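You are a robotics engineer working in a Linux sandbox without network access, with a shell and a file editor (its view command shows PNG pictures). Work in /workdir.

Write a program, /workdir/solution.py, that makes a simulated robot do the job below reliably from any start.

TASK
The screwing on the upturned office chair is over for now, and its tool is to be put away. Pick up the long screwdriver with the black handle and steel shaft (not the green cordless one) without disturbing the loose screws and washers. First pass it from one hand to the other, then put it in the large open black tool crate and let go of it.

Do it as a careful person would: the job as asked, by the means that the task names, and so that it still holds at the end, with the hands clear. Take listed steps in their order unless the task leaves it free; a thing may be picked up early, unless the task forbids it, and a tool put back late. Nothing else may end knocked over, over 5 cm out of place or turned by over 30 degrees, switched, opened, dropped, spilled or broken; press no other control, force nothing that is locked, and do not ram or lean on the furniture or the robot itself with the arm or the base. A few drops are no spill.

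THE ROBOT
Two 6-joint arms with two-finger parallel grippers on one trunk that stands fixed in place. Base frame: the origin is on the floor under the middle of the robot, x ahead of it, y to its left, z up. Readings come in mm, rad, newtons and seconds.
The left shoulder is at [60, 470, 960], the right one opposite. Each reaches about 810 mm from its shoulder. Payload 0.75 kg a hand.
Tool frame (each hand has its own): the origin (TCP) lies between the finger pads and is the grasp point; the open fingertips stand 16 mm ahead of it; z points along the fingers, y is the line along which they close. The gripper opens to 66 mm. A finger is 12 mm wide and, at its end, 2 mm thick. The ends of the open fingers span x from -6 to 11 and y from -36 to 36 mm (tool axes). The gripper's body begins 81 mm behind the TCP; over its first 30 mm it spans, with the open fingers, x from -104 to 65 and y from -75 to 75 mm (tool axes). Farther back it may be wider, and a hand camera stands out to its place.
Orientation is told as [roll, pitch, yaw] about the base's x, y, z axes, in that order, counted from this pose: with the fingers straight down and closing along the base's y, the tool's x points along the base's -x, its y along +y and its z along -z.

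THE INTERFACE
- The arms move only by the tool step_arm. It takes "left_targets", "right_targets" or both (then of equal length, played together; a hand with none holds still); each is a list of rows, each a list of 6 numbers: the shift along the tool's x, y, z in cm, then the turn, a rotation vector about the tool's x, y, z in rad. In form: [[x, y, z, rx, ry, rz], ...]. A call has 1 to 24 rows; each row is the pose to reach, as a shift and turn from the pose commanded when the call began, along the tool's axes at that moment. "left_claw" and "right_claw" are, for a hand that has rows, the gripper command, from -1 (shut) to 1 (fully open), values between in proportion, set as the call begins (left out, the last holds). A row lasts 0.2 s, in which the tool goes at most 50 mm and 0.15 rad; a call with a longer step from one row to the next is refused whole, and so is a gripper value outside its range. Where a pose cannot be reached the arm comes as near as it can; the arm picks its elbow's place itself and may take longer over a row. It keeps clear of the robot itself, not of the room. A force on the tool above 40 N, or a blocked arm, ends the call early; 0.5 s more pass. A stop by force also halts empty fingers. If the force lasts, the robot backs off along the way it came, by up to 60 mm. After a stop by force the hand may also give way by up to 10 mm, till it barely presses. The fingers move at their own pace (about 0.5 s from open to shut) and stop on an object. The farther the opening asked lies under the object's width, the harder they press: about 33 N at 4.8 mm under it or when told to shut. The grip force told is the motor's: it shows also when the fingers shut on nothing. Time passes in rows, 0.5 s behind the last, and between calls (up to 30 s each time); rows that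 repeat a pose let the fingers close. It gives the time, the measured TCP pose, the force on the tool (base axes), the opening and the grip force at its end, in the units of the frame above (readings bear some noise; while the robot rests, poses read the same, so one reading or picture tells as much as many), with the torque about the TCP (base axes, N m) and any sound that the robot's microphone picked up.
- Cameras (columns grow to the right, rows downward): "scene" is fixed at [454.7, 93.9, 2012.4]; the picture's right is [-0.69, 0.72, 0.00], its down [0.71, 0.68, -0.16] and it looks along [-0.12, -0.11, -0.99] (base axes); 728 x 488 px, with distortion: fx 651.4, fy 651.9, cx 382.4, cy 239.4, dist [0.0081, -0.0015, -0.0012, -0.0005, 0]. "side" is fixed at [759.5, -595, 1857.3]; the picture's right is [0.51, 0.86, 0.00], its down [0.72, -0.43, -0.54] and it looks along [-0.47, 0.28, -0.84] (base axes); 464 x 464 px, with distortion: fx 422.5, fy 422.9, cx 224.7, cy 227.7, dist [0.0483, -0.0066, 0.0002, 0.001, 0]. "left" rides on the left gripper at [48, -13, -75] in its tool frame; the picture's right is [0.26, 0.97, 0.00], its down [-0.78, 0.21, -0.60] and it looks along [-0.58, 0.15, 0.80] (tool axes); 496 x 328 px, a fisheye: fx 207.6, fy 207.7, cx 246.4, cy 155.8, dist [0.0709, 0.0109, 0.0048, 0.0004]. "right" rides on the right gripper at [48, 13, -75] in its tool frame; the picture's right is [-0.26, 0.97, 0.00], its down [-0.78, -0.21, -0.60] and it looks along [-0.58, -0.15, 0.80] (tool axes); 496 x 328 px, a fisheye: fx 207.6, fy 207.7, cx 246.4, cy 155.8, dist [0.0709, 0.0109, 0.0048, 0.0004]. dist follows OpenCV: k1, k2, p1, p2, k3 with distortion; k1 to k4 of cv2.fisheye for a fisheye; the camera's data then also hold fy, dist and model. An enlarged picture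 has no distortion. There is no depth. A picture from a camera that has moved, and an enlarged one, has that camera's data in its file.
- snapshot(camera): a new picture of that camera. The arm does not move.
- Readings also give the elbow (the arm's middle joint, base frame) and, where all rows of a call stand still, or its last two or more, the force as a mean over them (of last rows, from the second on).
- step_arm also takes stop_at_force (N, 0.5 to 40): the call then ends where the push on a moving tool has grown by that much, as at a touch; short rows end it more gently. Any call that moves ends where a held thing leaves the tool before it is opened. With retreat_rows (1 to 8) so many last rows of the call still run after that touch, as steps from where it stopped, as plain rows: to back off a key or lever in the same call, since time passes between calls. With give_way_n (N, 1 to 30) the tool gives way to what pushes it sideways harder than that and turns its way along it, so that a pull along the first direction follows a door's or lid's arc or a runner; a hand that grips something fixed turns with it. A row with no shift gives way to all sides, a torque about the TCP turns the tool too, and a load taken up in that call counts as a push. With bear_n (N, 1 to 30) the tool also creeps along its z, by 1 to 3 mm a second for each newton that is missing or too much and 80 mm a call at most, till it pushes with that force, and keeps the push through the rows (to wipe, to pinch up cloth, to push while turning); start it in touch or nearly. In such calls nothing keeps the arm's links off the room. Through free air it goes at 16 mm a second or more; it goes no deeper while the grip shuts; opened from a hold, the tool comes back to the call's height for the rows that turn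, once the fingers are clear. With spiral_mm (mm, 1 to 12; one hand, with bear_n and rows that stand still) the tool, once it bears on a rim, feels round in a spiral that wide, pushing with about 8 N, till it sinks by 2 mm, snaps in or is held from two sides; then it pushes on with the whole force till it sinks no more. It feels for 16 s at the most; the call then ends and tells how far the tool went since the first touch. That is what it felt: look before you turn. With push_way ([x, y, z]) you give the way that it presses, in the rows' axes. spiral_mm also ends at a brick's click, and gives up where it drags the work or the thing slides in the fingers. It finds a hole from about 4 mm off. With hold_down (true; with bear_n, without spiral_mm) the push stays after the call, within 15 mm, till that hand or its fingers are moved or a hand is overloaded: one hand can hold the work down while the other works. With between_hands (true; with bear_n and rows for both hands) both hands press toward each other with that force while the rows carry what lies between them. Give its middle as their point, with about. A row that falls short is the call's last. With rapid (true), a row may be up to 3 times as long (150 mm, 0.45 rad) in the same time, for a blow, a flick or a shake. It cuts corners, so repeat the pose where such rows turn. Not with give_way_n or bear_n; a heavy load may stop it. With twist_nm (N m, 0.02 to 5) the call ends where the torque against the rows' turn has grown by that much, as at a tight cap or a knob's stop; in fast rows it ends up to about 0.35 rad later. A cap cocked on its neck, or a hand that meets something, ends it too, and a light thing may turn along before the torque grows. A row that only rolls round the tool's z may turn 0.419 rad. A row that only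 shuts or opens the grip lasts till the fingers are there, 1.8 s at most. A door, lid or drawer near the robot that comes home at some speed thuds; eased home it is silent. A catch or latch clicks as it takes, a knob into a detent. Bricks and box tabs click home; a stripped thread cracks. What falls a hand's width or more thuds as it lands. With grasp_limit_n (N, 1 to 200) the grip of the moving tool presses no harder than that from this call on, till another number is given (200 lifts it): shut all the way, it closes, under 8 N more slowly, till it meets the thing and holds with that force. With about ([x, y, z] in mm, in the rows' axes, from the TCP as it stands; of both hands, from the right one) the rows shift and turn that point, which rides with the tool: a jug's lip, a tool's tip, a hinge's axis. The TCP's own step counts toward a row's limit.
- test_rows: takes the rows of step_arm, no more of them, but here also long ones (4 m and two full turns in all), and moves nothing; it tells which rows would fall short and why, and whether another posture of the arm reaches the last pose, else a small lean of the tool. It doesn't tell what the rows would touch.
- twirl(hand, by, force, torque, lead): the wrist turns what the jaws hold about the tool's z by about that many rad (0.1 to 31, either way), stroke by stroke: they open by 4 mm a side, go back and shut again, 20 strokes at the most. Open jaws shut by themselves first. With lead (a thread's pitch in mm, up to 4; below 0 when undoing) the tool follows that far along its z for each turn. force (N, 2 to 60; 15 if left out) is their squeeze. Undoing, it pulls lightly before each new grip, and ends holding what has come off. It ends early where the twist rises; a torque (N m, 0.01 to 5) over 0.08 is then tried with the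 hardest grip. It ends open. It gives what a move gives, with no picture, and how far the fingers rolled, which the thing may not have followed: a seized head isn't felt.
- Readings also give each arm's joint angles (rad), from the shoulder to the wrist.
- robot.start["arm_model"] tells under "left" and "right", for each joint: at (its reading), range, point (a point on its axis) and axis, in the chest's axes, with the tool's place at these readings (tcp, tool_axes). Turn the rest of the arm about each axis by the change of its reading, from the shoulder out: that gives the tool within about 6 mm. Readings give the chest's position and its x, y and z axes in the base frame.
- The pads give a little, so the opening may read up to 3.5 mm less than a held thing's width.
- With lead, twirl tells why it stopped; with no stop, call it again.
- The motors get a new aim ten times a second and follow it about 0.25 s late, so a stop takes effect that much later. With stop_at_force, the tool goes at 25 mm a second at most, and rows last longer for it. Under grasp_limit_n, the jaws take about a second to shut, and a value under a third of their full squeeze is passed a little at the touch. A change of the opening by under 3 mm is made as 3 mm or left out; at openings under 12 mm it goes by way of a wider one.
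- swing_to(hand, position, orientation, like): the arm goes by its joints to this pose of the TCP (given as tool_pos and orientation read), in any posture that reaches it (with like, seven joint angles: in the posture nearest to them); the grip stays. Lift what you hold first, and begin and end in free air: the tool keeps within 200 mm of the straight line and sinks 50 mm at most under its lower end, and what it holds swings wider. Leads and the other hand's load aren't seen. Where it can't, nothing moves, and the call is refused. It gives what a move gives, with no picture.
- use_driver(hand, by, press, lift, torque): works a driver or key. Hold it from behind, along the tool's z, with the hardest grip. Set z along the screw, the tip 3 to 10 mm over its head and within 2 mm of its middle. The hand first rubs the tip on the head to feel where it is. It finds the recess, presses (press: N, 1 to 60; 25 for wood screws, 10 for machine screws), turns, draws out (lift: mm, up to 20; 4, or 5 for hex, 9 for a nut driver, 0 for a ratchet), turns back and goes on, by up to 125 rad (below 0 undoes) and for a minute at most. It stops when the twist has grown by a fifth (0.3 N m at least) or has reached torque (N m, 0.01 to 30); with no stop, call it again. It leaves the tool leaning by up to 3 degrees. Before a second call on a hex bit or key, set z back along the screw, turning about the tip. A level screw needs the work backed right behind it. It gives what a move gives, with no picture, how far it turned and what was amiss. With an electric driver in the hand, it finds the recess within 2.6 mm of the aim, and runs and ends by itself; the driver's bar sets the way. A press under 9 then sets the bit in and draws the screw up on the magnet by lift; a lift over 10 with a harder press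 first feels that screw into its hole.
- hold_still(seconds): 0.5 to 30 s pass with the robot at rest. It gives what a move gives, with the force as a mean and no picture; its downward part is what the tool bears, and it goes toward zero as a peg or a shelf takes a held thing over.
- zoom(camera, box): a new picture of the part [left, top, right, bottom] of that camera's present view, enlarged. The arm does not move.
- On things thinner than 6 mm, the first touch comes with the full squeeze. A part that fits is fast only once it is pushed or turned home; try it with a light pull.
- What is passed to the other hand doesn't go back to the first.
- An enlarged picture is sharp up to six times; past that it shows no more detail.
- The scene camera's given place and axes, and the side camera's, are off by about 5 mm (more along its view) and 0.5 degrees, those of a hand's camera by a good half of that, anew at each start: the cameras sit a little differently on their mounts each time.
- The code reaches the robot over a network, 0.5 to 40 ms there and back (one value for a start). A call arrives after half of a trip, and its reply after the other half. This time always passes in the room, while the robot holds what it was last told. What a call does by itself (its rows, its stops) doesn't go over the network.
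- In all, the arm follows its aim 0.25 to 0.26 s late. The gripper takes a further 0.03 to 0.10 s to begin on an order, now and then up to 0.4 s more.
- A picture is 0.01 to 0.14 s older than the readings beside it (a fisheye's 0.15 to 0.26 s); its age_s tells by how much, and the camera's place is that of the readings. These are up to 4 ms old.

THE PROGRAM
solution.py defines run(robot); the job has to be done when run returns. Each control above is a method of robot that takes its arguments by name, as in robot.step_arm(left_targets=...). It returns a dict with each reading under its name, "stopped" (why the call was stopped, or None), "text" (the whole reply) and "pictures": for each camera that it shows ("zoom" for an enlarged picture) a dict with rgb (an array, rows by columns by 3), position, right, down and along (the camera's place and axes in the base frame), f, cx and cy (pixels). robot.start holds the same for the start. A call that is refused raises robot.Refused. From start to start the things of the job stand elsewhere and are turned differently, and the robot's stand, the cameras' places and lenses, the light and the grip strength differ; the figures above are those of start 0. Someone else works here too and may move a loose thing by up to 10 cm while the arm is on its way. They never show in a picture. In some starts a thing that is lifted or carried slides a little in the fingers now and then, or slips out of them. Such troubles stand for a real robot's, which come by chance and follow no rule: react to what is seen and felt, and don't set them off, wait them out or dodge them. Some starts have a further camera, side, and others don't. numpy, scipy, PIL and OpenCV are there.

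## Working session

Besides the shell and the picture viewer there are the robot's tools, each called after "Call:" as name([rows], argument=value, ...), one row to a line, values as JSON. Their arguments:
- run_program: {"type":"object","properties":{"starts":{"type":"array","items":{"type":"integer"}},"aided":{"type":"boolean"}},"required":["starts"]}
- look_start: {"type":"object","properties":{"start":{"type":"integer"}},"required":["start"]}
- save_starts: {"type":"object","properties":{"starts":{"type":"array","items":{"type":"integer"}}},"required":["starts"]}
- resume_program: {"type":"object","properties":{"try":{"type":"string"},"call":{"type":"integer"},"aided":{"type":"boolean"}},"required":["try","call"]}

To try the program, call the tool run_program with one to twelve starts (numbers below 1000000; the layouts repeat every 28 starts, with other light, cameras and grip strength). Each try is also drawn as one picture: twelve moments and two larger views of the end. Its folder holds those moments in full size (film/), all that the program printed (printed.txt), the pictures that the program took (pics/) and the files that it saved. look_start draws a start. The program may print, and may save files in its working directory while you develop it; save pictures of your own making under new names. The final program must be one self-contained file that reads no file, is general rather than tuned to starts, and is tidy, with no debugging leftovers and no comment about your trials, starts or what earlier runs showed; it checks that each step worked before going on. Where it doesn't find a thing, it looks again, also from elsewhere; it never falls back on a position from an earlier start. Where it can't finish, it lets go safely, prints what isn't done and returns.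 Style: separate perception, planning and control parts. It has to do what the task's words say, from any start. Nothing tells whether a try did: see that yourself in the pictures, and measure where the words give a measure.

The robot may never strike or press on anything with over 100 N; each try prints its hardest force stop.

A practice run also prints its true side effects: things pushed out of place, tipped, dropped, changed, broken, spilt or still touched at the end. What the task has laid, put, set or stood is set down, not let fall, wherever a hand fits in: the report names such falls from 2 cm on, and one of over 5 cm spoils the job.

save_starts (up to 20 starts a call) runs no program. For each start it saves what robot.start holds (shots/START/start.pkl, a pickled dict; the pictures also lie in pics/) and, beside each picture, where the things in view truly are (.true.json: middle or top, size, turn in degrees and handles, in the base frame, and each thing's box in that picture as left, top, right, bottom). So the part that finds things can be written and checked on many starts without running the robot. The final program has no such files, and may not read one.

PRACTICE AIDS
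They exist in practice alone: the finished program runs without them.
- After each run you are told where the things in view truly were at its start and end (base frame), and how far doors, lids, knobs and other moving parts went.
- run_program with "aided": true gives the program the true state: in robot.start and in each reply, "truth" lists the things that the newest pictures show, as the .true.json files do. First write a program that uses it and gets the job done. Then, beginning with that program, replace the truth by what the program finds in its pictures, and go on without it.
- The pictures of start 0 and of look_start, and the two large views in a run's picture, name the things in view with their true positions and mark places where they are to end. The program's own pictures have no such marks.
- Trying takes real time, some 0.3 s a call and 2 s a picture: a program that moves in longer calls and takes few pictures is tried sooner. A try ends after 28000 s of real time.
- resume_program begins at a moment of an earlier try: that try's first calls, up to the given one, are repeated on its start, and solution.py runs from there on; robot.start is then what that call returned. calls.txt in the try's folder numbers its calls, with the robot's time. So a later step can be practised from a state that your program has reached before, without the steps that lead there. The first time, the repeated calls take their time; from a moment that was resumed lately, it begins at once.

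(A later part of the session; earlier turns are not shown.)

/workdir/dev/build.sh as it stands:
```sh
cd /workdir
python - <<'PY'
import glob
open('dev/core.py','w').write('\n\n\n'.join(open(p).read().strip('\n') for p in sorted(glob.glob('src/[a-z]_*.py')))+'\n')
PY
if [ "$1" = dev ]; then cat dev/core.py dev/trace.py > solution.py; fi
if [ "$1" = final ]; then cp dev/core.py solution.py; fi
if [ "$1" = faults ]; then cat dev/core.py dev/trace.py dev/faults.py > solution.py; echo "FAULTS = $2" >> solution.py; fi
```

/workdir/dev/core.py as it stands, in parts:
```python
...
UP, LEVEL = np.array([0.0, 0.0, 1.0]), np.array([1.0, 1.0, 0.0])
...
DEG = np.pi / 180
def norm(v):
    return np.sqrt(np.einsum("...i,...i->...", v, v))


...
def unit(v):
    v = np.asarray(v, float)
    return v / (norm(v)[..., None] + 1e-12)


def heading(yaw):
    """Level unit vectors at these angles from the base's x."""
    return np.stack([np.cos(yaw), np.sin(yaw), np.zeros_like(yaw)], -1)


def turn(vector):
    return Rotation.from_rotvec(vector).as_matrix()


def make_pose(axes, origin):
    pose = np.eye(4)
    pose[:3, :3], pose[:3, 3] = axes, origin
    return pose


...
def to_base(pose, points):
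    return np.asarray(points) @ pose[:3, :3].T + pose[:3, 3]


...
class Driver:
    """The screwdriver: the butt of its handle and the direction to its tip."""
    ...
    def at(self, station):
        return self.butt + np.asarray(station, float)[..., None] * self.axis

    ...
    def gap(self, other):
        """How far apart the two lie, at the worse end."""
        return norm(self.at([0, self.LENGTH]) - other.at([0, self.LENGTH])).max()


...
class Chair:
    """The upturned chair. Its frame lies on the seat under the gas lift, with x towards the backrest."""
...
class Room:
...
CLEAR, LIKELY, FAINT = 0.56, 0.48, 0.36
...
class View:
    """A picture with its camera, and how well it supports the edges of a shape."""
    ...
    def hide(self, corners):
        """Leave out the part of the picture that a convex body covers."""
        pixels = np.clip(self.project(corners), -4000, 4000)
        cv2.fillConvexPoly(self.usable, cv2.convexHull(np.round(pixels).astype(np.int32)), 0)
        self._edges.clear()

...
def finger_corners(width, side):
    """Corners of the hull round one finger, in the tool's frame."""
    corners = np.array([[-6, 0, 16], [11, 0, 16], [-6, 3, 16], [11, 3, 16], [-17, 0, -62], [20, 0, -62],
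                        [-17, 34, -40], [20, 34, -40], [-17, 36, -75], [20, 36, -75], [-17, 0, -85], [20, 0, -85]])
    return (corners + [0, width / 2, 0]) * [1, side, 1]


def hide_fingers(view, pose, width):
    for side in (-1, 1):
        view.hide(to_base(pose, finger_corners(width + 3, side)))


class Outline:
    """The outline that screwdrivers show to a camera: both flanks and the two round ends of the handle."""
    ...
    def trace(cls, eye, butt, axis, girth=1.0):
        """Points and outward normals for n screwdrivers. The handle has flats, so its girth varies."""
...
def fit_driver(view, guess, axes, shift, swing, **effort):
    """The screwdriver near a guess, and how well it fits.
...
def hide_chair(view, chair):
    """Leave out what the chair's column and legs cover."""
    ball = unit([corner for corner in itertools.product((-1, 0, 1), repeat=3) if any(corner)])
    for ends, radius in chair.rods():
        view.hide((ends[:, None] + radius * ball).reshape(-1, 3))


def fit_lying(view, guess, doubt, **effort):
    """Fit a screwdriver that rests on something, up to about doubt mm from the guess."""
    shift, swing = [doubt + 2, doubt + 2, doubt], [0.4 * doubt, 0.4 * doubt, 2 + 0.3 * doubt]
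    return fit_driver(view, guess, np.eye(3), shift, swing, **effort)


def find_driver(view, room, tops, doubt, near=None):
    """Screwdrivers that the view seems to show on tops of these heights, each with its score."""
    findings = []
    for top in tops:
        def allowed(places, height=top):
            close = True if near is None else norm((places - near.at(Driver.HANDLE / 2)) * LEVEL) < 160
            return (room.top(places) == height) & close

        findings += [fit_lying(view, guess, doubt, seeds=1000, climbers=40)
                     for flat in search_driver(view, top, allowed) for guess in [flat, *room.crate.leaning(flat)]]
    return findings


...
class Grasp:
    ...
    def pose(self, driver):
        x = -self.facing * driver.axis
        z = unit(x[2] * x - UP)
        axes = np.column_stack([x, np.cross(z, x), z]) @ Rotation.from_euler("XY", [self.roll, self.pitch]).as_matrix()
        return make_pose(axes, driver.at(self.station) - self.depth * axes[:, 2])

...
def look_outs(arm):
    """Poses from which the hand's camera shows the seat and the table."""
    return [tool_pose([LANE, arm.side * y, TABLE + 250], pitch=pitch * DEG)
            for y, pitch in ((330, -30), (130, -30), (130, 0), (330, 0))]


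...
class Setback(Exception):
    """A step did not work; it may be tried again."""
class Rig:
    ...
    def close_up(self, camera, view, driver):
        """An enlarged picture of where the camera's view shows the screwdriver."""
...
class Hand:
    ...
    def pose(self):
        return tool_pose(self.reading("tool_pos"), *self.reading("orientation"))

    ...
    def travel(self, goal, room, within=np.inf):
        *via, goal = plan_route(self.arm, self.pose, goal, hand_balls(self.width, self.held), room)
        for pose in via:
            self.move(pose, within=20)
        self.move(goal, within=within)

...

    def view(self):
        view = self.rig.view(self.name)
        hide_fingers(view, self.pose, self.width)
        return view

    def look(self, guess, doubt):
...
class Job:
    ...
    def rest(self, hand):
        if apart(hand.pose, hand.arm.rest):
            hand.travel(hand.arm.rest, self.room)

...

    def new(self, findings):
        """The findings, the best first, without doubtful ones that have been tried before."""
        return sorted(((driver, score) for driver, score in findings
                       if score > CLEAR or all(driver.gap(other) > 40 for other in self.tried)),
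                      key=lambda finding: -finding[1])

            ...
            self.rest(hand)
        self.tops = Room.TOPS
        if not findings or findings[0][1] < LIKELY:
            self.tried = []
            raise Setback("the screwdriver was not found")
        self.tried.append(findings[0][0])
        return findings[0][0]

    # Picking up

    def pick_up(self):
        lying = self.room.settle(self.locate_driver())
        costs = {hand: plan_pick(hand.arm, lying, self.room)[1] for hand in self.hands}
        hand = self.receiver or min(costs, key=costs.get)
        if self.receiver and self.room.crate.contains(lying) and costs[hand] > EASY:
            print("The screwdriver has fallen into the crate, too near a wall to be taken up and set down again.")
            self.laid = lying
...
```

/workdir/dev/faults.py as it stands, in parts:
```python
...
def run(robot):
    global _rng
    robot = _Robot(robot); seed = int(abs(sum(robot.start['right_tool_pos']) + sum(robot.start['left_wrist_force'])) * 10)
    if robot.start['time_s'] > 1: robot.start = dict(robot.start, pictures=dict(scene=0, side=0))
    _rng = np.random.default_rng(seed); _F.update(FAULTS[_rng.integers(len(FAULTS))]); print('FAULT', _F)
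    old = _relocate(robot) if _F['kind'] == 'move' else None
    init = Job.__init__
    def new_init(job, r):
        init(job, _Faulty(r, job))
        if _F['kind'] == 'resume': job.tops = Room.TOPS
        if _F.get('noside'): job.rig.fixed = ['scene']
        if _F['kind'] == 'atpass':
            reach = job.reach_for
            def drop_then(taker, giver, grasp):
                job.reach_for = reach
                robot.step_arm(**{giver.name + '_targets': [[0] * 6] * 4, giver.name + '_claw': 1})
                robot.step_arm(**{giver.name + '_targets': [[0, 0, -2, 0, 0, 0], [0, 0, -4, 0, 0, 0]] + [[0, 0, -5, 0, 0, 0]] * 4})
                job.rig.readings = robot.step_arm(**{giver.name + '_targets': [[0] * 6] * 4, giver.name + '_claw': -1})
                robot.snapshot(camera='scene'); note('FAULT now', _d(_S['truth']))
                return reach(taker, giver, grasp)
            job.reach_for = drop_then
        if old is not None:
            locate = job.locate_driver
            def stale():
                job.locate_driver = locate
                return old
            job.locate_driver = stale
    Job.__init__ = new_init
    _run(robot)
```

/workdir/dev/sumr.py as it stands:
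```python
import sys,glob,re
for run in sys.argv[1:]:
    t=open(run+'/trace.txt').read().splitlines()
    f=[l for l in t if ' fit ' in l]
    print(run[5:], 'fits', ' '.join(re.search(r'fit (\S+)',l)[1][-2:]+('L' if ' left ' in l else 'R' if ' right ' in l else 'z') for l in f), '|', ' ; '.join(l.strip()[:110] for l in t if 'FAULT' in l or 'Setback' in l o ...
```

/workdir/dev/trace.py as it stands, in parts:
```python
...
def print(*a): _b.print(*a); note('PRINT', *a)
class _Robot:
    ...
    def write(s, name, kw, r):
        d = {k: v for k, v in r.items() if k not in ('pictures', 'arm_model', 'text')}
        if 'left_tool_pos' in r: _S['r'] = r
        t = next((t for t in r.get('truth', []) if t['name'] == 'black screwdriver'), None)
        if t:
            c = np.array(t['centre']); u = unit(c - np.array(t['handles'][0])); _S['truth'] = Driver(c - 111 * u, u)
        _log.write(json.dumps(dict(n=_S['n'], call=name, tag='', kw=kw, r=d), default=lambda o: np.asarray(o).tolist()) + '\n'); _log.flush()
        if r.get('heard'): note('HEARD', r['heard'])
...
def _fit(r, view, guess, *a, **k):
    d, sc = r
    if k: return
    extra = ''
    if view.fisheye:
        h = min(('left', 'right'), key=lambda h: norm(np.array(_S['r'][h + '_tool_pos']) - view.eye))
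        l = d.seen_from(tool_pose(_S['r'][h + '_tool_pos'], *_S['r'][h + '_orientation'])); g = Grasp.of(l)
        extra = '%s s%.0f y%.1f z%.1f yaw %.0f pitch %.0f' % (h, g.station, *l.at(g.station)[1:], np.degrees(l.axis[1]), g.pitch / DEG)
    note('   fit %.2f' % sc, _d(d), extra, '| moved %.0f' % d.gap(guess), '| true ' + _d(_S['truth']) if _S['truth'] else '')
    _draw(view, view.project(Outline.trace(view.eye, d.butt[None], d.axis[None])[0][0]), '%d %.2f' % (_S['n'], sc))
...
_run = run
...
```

```bash
cd /workdir; sed -n '1,/done pick_up/p' runs/019_start2007/trace.txt | cut -c1-170; python dev/sumr.py runs/019_* | cut -c1-130
```

```text
  1 right to [ 270. -440. 1010.] err [-0.1 -0.4 -1.6] 1deg F [ 7. -1.  3.] w 66.0 
  2 left to [ 270.  440. 1010.] err [-1.9  0.8 -2.7] 1deg F [11. -3.  4.] w 66.0 
  4    Chair 0.62 [ 867.2 -252.2] 0
  4    Crate 1.05 [360.6 138.4] 105
  4 ==== done survey time 9.3
  5    found 0.61 [ 684. -319.  840.] az -61 el -2 | 0.45 [ 578. -379.  841.] az 93 el -2 | 0.43 [ 579. -396.  841.] az 93 el -3
  6    fit 0.47 [ 685. -323.  839.] az -62 el -1  | moved 7 
  7    fit 0.31 [ 579. -372.  842.] az 92 el -2  | moved 7 
  8    found 0.52 [ 675. -316.  831.] az -58 el -2 | 0.52 [ 675. -304.  840.] az -59 el -3 | 0.43 [ 686. -342.  830.] az -68 el -3
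  9    fit 0.42 [ 659. -316.  833.] az -61 el -2  | moved 25 
 10    fit 0.47 [ 661. -307.  846.] az -59 el -2  | moved 17 
 11 right to [ 300. -330. 1000.] err [-0.3 -1.2  3.1] 1deg F [1. 0. 6.] w 66.0 
 12    found 0.58 [ 877. -479.  882.] az 172 el -3 | 0.56 [ 645. -314.  845.] az -53 el -3 | 0.41 [ 933. -244.  880.] az -170 el -5
 12    plan_pick -1 [ 877. -479.  882.] az 172 el -3 s86 f-1 roll -28 pitch -30 depth 2.0 open 53 cost 71
 12    plan_pick 1 [ 877. -479.  882.] az 172 el -3 s86 f-1 roll 32 pitch -30 depth 2.0 open 53 cost 313
 13 right grip 66 -> 66.0 0.0 F [ 0. -0.  3.]
 13    plan_pick -1 [ 877. -479.  882.] az 172 el -3 s86 f-1 roll -28 pitch -30 depth 2.0 open 53 cost 71
 13 PRINT Setback: the right hand cannot get at the screwdriver.
 14 right to [ 270. -440. 1010.] err [ 0.3  0.5 -2.2] 0deg F [-7.  2. -4.] w 66.0 
 15    found 0.61 [ 684. -320.  839.] az -61 el -2 | 0.45 [ 578. -377.  840.] az 93 el -2 | 0.43 [ 579. -395.  840.] az 93 el -2
 16    fit 0.47 [ 684. -322.  843.] az -62 el -2  | moved 9 
 17    fit 0.32 [ 579. -372.  839.] az 92 el -2  | moved 6 
 18    found 0.51 [ 675. -306.  839.] az -59 el -2 | 0.46 [ 680. -325.  835.] az -66 el -1 | 0.41 [ 686. -342.  830.] az -69 el -3
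 19    fit 0.43 [ 660. -306.  840.] az -61 el -2  | moved 20 
 20    fit 0.41 [ 662. -317.  834.] az -62 el -3  | moved 23 
 21 right to [ 300. -330. 1000.] err [ 0.2 -1.3  3.7] 0deg F [0. 0. 8.] w 66.0 
 22    found 0.58 [ 915. -491.  875.] az 172 el -3 | 0.56 [ 653. -314.  841.] az -54 el -3 | 0.51 [ 879. -482.  877.] az 173 el -10
 22    plan_pick -1 [ 915. -491.  875.] az 172 el -3 s86 f-1 roll -4 pitch -30 depth 2.0 open 53 cost 104
 22    plan_pick 1 [ 915. -491.  875.] az 172 el -3 s44 f1 roll -32 pitch 30 depth 2.0 open 64 cost 346
 23 right grip 66 -> 66.0 0.0 F [-0. -1.  4.]
 23    plan_pick -1 [ 915. -491.  875.] az 172 el -3 s86 f-1 roll -4 pitch -30 depth 2.0 open 53 cost 104
 23 PRINT Setback: the right hand cannot get at the screwdriver.
 24 right to [ 270. -440. 1010.] err [-0.9  1.8 -2.2] 0deg F [-8.  0. -7.] w 66.0 
 25    found 0.61 [ 685. -320.  838.] az -61 el -2 | 0.46 [ 578. -379.  840.] az 93 el -2 | 0.43 [ 579. -397.  838.] az 93 el -1
 26    fit 0.46 [ 685. -323.  838.] az -62 el -1  | moved 7 
 27    fit 0.32 [ 579. -377.  839.] az 92 el -1  | moved 3 
 28    found 0.52 [ 675. -305.  839.] az -59 el -4 | 0.52 [ 675. -317.  831.] az -59 el -3 | 0.51 [ 675. -291.  848.] az -58 el -3
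 29    fit 0.42 [ 662. -312.  838.] az -63 el -5  | moved 27 
 30    fit 0.42 [ 662. -322.  831.] az -62 el -3  | moved 23 
 31 right to [ 300. -330. 1000.] err [ 1.5 -0.5  3.8] 0deg F [2. 2. 6.] w 66.0 
 32    found 0.59 [ 662. -313.  837.] az -55 el -2 | 0.53 [ 895. -486.  874.] az 173 el -15 | 0.44 [ 936. -244.  879.] az -170 el -5
 32    plan_pick -1 [ 662. -313.  840.] az -55 el -2 s33 f1 roll -16 pitch 0 depth 10.7 open 65 cost 5
 32    plan_pick 1 [ 662. -313.  840.] az -55 el -2 s24 f1 roll 0 pitch -30 depth 5.5 open 64 cost 170
 33 right grip 66 -> 66.0 0.1 F [ 1. -0.  5.]
 33    plan_pick -1 [ 662. -313.  840.] az -55 el -2 s33 f1 roll -16 pitch 0 depth 10.7 open 65 cost 5
 34 right to [ 629. -308.  928.] err [-0.4  3.5 -6.4] 1deg F [-24.  -5.  -5.] w 66.0 
 35    fit 0.74 [ 670. -324.  835.] az -56 el -2 right s16 y0.8 z88.1 yaw -2 pitch 0 | moved 15 
 35    plan_pick -1 [ 670. -324.  840.] az -56 el -2 s33 f1 roll -16 pitch 0 depth 10.7 open 65 cost 5
 36 right grip 65 -> 66.0 0.0 F [-20.  -5.  -3.]
 37 right to [ 643. -313.  892.] err [-2.4 -0.4  1.1] 1deg F [-23.  -5.  -0.] w 66.0 
 38    fit 0.75 [ 669. -325.  836.] az -56 el -2 right s32 y1.2 z59.3 yaw 0 pitch 1 | moved 2 
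 39 right to [ 646. -310.  876.] err [ 3.4 -2.  -0.2] 0deg F [-8. -2.  2.] w 66.0 
 40    fit 0.70 [ 670. -325.  835.] az -56 el -2 right s35 y-1.9 z41.5 yaw 0 pitch 0 | moved 2 
 41 right to [ 650. -308.  859.] err [0.3 0.4 1.2] 0deg F [-8. -2.  2.] w 66.0 
 42    fit 0.68 [ 668. -326.  836.] az -56 el -2 right s34 y-1.8 z24.2 yaw -0 pitch -1 | moved 2 
 43 right to [ 652. -306.  847.] err [-0.9  0.1  3.9] 0deg F [-3. -2.  9.] w 66.0 
 44 right to [ 652. -306.  847.] err [-0.4  0.6  3.7] 0deg F [-27.  -7.   8.] w 66.0 
 45    fit 0.63 [ 669. -326.  833.] az -56 el -2 right s31 y-1.7 z16.7 yaw 0 pitch 1 | moved 3 
 46 right grip 0 -> 32.5 23.1 F [-18.  -4.   4.]
 47 right to [ 635. -321.  921.] err [ -1.4   3.7 -27.1] 2deg F [26.  7. -3.] w 32.5 
 48 right to [ 635. -321.  921.] err [-1.1 -0.6  0.7] 0deg F [24.  5. -1.] w 32.5 
 48 ==== done pick_up time 89.7
019_start2000 fits 82z 77R 75R 73R 69R 64R 73R 68R 50L 56L 54L 62R 54L 53L 74L 77L | 
019_start2001 fits 83z 79R 74R 71R 69R 65R 78R 65R 54L 50L 52L 57L 66L 64L 72L 81L | 
019_start2002 fits 75z 75R 71R 72R 68R 66R 78R 69R 49L 54L 58L 64R 64L 56L 78L | 
019_start2003 fits 72z 74R 66R 64R 62R 60R 75R 64R 53L 56L 62L 63R 63L 74L 80L | 
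019_start2004 fits 77z 72R 67R 65R 63R 61R 73R 63R 53L 51L 54L 65R 54L 55L 71L 77L | 
019_start2005 fits 72z 76R 74R 71R 66R 62R 73R 66R 56L 54L 50L 49L 51L 56L 76L 77L | 
019_start2006 fits 70z 77R 78R 76R 67R 64R 68R 64R 58L 58L 58L 58L 48L 48L 70L 77L | 
019_start2007 fits 47z 31z 42z 47z 47z 32z 43z 41z 46z 32z 42z 42z 74R 75R 70R 68R 63R 70R 61R 54L 53L 62L 63R 52L 52L 75L 77L | 1
019_start2008 fits 78z 78R 74R 69R 61R 59R 70R 61R 59L 52L 52L 55R 45L 43L 71L 82L | 
019_start2009 fits 82z 80R 77R 71R 66R 59R 71R 62R 61L 65L 58L 61L 48L 50L 63L 76L | 
```

```bash
cd /workdir && ls runs/019_start2007/pics | grep png | head -14 | tr '\n' ' '; python - <<'EOF'
import cv2,numpy as np,glob
r='runs/019_start2007/'
P=sorted(glob.glob(r+'pics/*.png'))
ims=[cv2.imread(f) for f in sorted(glob.glob(r+'fit_006*')+glob.glob(r+'fit_009*'))]+[cv2.imread(next(p for p in P if '012_' in p))]
ims=[cv2.resize(i,(int(i.shape[1]*400/i.shape[0]),400)) for i in ims]
cv2.imwrite('dev/v.png',np.hstack(ims))
EOF
```

```text
000_left.png 000_right.png 000_scene.png 000_side.png 004_scene.png 005_side.png 006_scene.png 007_zoom.png 008_zoom.png 009_side.png 010_zoom.png 011_zoom.png 014_right.png 018_scene.png Traceback (most recent call last):
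  File "<stdin>", line 4, in <module>
StopIteration
```

View /workdir/dev/v.png

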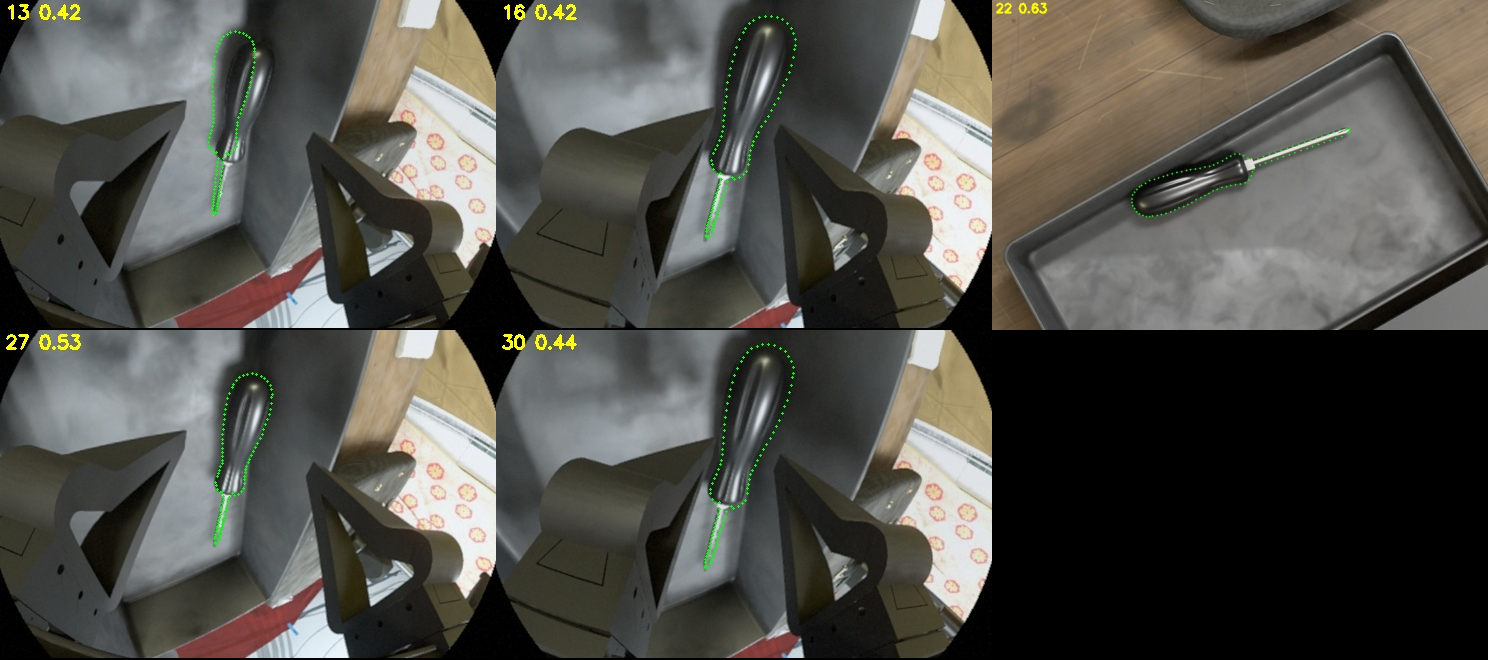

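```bash
cd /workdir && python - <<'EOF'
import cv2,numpy as np,glob
r='runs/019_start2007/'
ims=[cv2.imread(f) for f in sorted(glob.glob(r+'fit_006*')+glob.glob(r+'fit_009*'))]+[cv2.imread(r+'pics/014_right.png')]
ims=[cv2.resize(i,(int(i.shape[1]*400/i.shape[0]),400)) for i in ims]
cv2.imwrite('dev/v.png',np.hstack(ims))
EOF
```

```text
(no output)
```

View /workdir/dev/v.png

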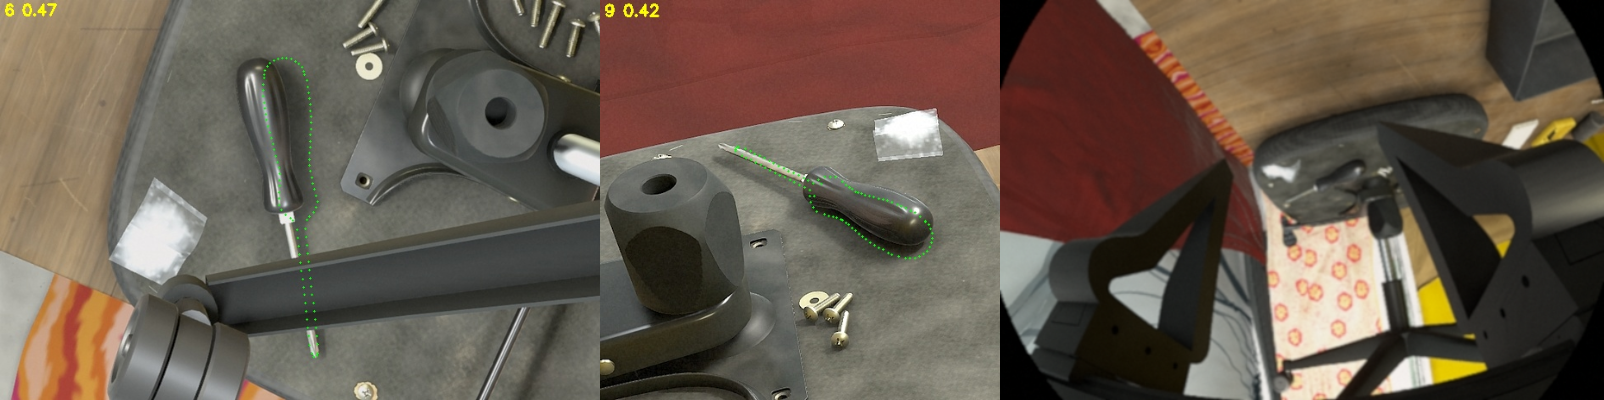

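```bash
cd /workdir && cat runs/019_start2007/pics/007_zoom.json | head -c 600; echo; cat > dev/t18.py <<'EOF'
import sys,re,glob,json,numpy as np,cv2
sys.path.insert(0,'/workdir/dev')
from core import *
def load(p):
    d=json.load(open(p[:-4]+'.json')); d['rgb']=cv2.imread(p)[:,:,::-1]; return View(d)
runs=sorted(glob.glob('runs/009_*')+glob.glob('runs/01[0126789]_*'))
part=int(sys.argv[1])
for run in runs[part::2]:
    try: t=open(run+'/trace.txt').read()
    except: continue
    m=re.search(r'Chair \S+ \[(.*?)\] (\S+)',t); chair=Chair(make_pose(turn(float(m[2])*DEG*UP),[*map(float,m[1].split()),825]))
    m=re.search(r'found (\S+) \[(.*?)\] az (\S+)',t); p=np.array([*map(float,m[2].split())]); ax=unit(heading(float(m[3])*DEG)-0.035*UP); g=Driver(p-59*ax,ax)
    z=sorted(glob.glob(run+'/pics/*zoom.png'))[0]; v=load(z); hide_chair(v,chair)
    true=np.round((chair.pose[:2,3]-[170,115]-[593,-320])/50)*50+[593,-320]+[-29,43]
    out=run[5:]
    for name,guess in (('',g),('shadow',Driver(g.butt+[14,9,0],g.axis))):
        for doubt in (4,10):
            d,s=fit_lying(v,guess,doubt); out+=' | %s d%d %.2f e%2.0f z%.0f'%(name,doubt,s,norm(d.at(59)[:2]-true),d.at(59)[2])
    print(out,flush=True)
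EOF
export OMP_NUM_THREADS=1; (python dev/t18.py 0 > dev/o0.txt & python dev/t18.py 1 > dev/o1.txt; wait); cat dev/o0.txt dev/o1.txt | python -c "
import sys,re,numpy as np
L=sys.stdin.read().splitlines(); A=np.array([[list(map(float,m)) for m in re.findall(r'd\d+ (\S+) e\s*(\d+) z(\d+)',l)] for l in L])
for k,n in enumerate(['d4','d10','shadow d4','shadow d10']): print(n,'score min %.2f'%A[:,k,0].min(),'below CLEAR',(A[:,k,0]<.56).sum(),'of',len(A),'err max',A[:,k,1].max(),'z',A[:,k,2].min(),A[:,k,2].max())
for l,a in zip(L,A):
    if a[1,0]<.66 or a[3,0]<.66: print(l)
"
```

```text
{"position": [480.3, -262.2, 2062.7], "right": [0.9266, 0.3761, 0.0], "down": [0.3722, -0.9169, -0.144], "along": [-0.0541, 0.1334, -0.9896], "f": 1897.4, "cx": 87.0, "cy": -324.9, "age_s": 0.025}
d4 score min 0.30 below CLEAR 4 of 52 err max 111.0 z 837.0 847.0
d10 score min 0.30 below CLEAR 2 of 52 err max 121.0 z 820.0 856.0
shadow d4 score min 0.32 below CLEAR 13 of 52 err max 106.0 z 834.0 849.0
shadow d10 score min 0.31 below CLEAR 5 of 52 err max 112.0 z 826.0 851.0
010_start24 |  d4 0.48 e 9 z843 |  d10 0.64 e13 z856 | shadow d4 0.38 e19 z841 | shadow d10 0.53 e13 z850
012_start32 |  d4 0.81 e12 z841 |  d10 0.83 e12 z845 | shadow d4 0.43 e18 z836 | shadow d10 0.44 e18 z835
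009_start8 |  d4 0.33 e105 z840 |  d10 0.38 e121 z833 | shadow d4 0.33 e105 z840 | shadow d10 0.33 e105 z836
010_start23 |  d4 0.64 e12 z837 |  d10 0.65 e 8 z827 | shadow d4 0.35 e34 z837 | shadow d10 0.61 e15 z844
010_start27 |  d4 0.30 e111 z842 |  d10 0.30 e112 z848 | shadow d4 0.32 e106 z840 | shadow d10 0.31 e112 z847
012_start29 |  d4 0.65 e 8 z842 |  d10 0.65 e 8 z838 | shadow d4 0.65 e 8 z841 | shadow d10 0.65 e 8 z843
019_start2007 |  d4 0.47 e21 z842 |  d10 0.79 e 5 z840 | shadow d4 0.47 e21 z840 | shadow d10 0.47 e22 z835
```

```bash
cd /workdir && sed -i 's/d,s=fit_lying(v,guess,doubt)/d,s=fit_driver(v,guess,np.eye(3),[12,12,4] if doubt==4 else [15,15,4],[2,2,5] if doubt==4 else [2,2,6],seeds=6000 if doubt==4 else 12000)/' dev/t18.py; export OMP_NUM_THREADS=1; (python dev/t18.py 0 > dev/o0.txt & python dev/t18.py 1 > dev/o1.txt; wait); cat dev/o0.txt dev/o1.txt | python -c "
import sys,re,numpy as np
L=sys.stdin.read().splitlines(); A=np.array([[list(map(float,m)) for m in re.findall(r'd\d+ (\S+) e\s*(\d+) z(\d+)',l)] for l in L])
for k,n in enumerate(['A','B','shadow A','shadow B']): print(n,'below CLEAR',(A[:,k,0]<.56).sum(),'of',len(A),'err max',np.sort(A[:,k,1])[-3],'z',A[:,k,2].min(),A[:,k,2].max())
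for l,a in zip(L,A):
    if a[:,0].min()<.6: print(l)
"; grep -m3 "found\|fit" runs/009_start8/trace.txt | cut -c1-170;  grep -m3 "found\|fit" runs/010_start27/trace.txt | cut -c1-170
```

```text
A below CLEAR 2 of 52 err max 22.0 z 837.0 848.0
B below CLEAR 2 of 52 err max 22.0 z 832.0 847.0
shadow A below CLEAR 4 of 52 err max 22.0 z 835.0 847.0
shadow B below CLEAR 2 of 52 err max 21.0 z 836.0 846.0
010_start24 |  d4 0.59 e 8 z841 |  d10 0.57 e 8 z843 | shadow d4 0.48 e 7 z839 | shadow d10 0.57 e 8 z843
009_start8 |  d4 0.37 e122 z837 |  d10 0.38 e122 z836 | shadow d4 0.33 e105 z839 | shadow d10 0.38 e122 z836
010_start27 |  d4 0.31 e111 z842 |  d10 0.30 e111 z843 | shadow d4 0.31 e111 z844 | shadow d10 0.31 e106 z840
019_start2007 |  d4 0.79 e 5 z846 |  d10 0.79 e 5 z842 | shadow d4 0.47 e21 z840 | shadow d10 0.78 e 5 z845
  6    found 0.44 [ 478. -342.  839.] az 92 el -3 | 0.44 [480. -57. 841.] az -93 el -1 | 0.42 [ 471. -384.  837.] az 93 el -2
  7    fit 0.33 [ 477. -337.  837.] az 91 el -3  | moved 7 | true [ 564. -277.  840.] az -57 el -2
  8    fit 0.32 [480. -52. 837.] az -92 el 0  | moved 7 | true [ 564. -277.  840.] az -57 el -2
  7    found 0.41 [ 574. -393.  842.] az 89 el -3 | 0.41 [ 569. -427.  839.] az 96 el -1 | 0.35 [ 627. -474.  838.] az -11 el -3
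  8    fit 0.31 [ 574. -389.  844.] az 90 el -2  | moved 6 | true [ 665. -326.  840.] az -58 el -2
  9    fit 0.30 [ 570. -428.  839.] az 97 el -2  | moved 3 | true [ 665. -326.  840.] az -58 el -2
```

```bash
cd /workdir && python - <<'EOF'
def sub(p, pairs):
    s=open(p).read()
    for a,b in pairs:
        assert a in s,(p,a)
        s=s.replace(a,b)
    open(p,'w').write(s)
s=open('src/g_control.py').read()
i=s.index('    def new(self, findings):'); j=s.index('    # Picking up')
s=s[:i]+'''    def viewpoints(self):
        """The fixed cameras, then the hands' from several places: each with its mask and its doubt in mm."""
        for hand in self.hands:
            self.rest(hand)
        for camera in self.rig.fixed:
            yield camera, lambda view: hide_chair(view, self.room.chair), 4
        for hand in self.hands:
            for pose in look_outs(hand.arm):
                hand.travel(pose, self.room)
                yield hand.name, hand.mask, 10
            self.rest(hand)

    def sightings(self):
        """What looks most like the screwdriver from each viewpoint, with its score in an enlarged picture."""
        for camera, mask, doubt in self.viewpoints():
            view = mask(self.rig.view(camera))
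            findings = sorted(find_driver(view, self.room, self.tops, doubt), key=self.merit, reverse=True)
            for guess, _ in findings[:2 + len(self.tops)]:
                yield fit_close_up(mask(self.rig.close_up(camera, view, guess)), guess, doubt)

    def merit(self, finding):
        """A finding's score, less for each time that its place has been tried in vain."""
        driver, score = finding
        return score - 0.07 * sum(driver.gap(other) < 60 for other in self.tried)

    def locate_driver(self):
        """Where the screwdriver lies. If it isn't plain to see on the seat, it is sought on all tops from then on."""
        best, best_merit = None, LIKELY
        for finding in self.sightings():
            if self.merit(finding) > best_merit:
                best, best_merit = finding[0], self.merit(finding)
            if best_merit > CLEAR:
                break
        else:
            self.tops = Room.TOPS
        if best is None:
            self.tried = []
            raise Setback("the screwdriver was not found")
        self.tried.append(best)
        return best

'''+s[j:]
open('src/g_control.py','w').write(s)
sub('src/g_control.py',[
('''    def view(self):
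        view = self.rig.view(self.name)
        hide_fingers(view, self.pose, self.width)
        return view
''','''    def mask(self, view):
        return hide_fingers(view, self.pose, self.width)

    def view(self):
        return self.mask(self.rig.view(self.name))
'''),
])
sub('src/c_view.py',[
('''def hide_fingers(view, pose, width):
    for side in (-1, 1):
        view.hide(to_base(pose, finger_corners(width + 3, side)))
''','''def hide_fingers(view, pose, width):
    """The view without what the fingers cover."""
    for side in (-1, 1):
        view.hide(to_base(pose, finger_corners(width + 3, side)))
    return view
''')])
sub('src/e_search.py',[
('''    """Leave out what the chair's column and legs cover."""''','''    """The view without what the chair's column and legs cover."""'''),
('''        view.hide((ends[:, None] + radius * ball).reshape(-1, 3))
''','''        view.hide((ends[:, None] + radius * ball).reshape(-1, 3))
    return view
'''),
('''def find_driver(''','''def fit_close_up(view, guess, doubt):
    """Fit in an enlarged picture, with room to the sides: the guess may have taken a shadow for the handle."""
    return fit_driver(view, guess, np.eye(3), [15, 15, doubt], [doubt / 2, doubt / 2, 6], seeds=12000)


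def find_driver('''),
])
sub('dev/trace.py',[("    if k: return\n    extra","    if k and k.get('seeds') != 12000: return\n    extra")])
sub('dev/faults.py',[("        if _F['kind'] == 'atpass':","""        if _F['kind'] == 'handsonly':
            points = job.viewpoints
            job.viewpoints = lambda: (p for p in points() if p[0] not in ('scene', 'side'))
            job.pass_over = lambda: 1 / 0
        if _F['kind'] == 'atpass':"""),
("    _run(robot)\n","    try: _run(robot)\n    except ZeroDivisionError: pass\n")])
EOF
sh dev/build.sh faults "[dict(kind='handsonly', noside=True)]"; awk 'length>120{print FILENAME": "FNR": "length}' dev/core.py; python -c "import ast;ast.parse(open('/workdir/solution.py').read())"
```

```text
Traceback (most recent call last):
  File "<stdin>", line 64, in <module>
  File "<stdin>", line 4, in sub
AssertionError: ('src/c_view.py', 'def hide_fingers(view, pose, width):\n    for side in (-1, 1):\n        view.hide(to_base(pose, finger_corners(width + 3, side)))\n')
```

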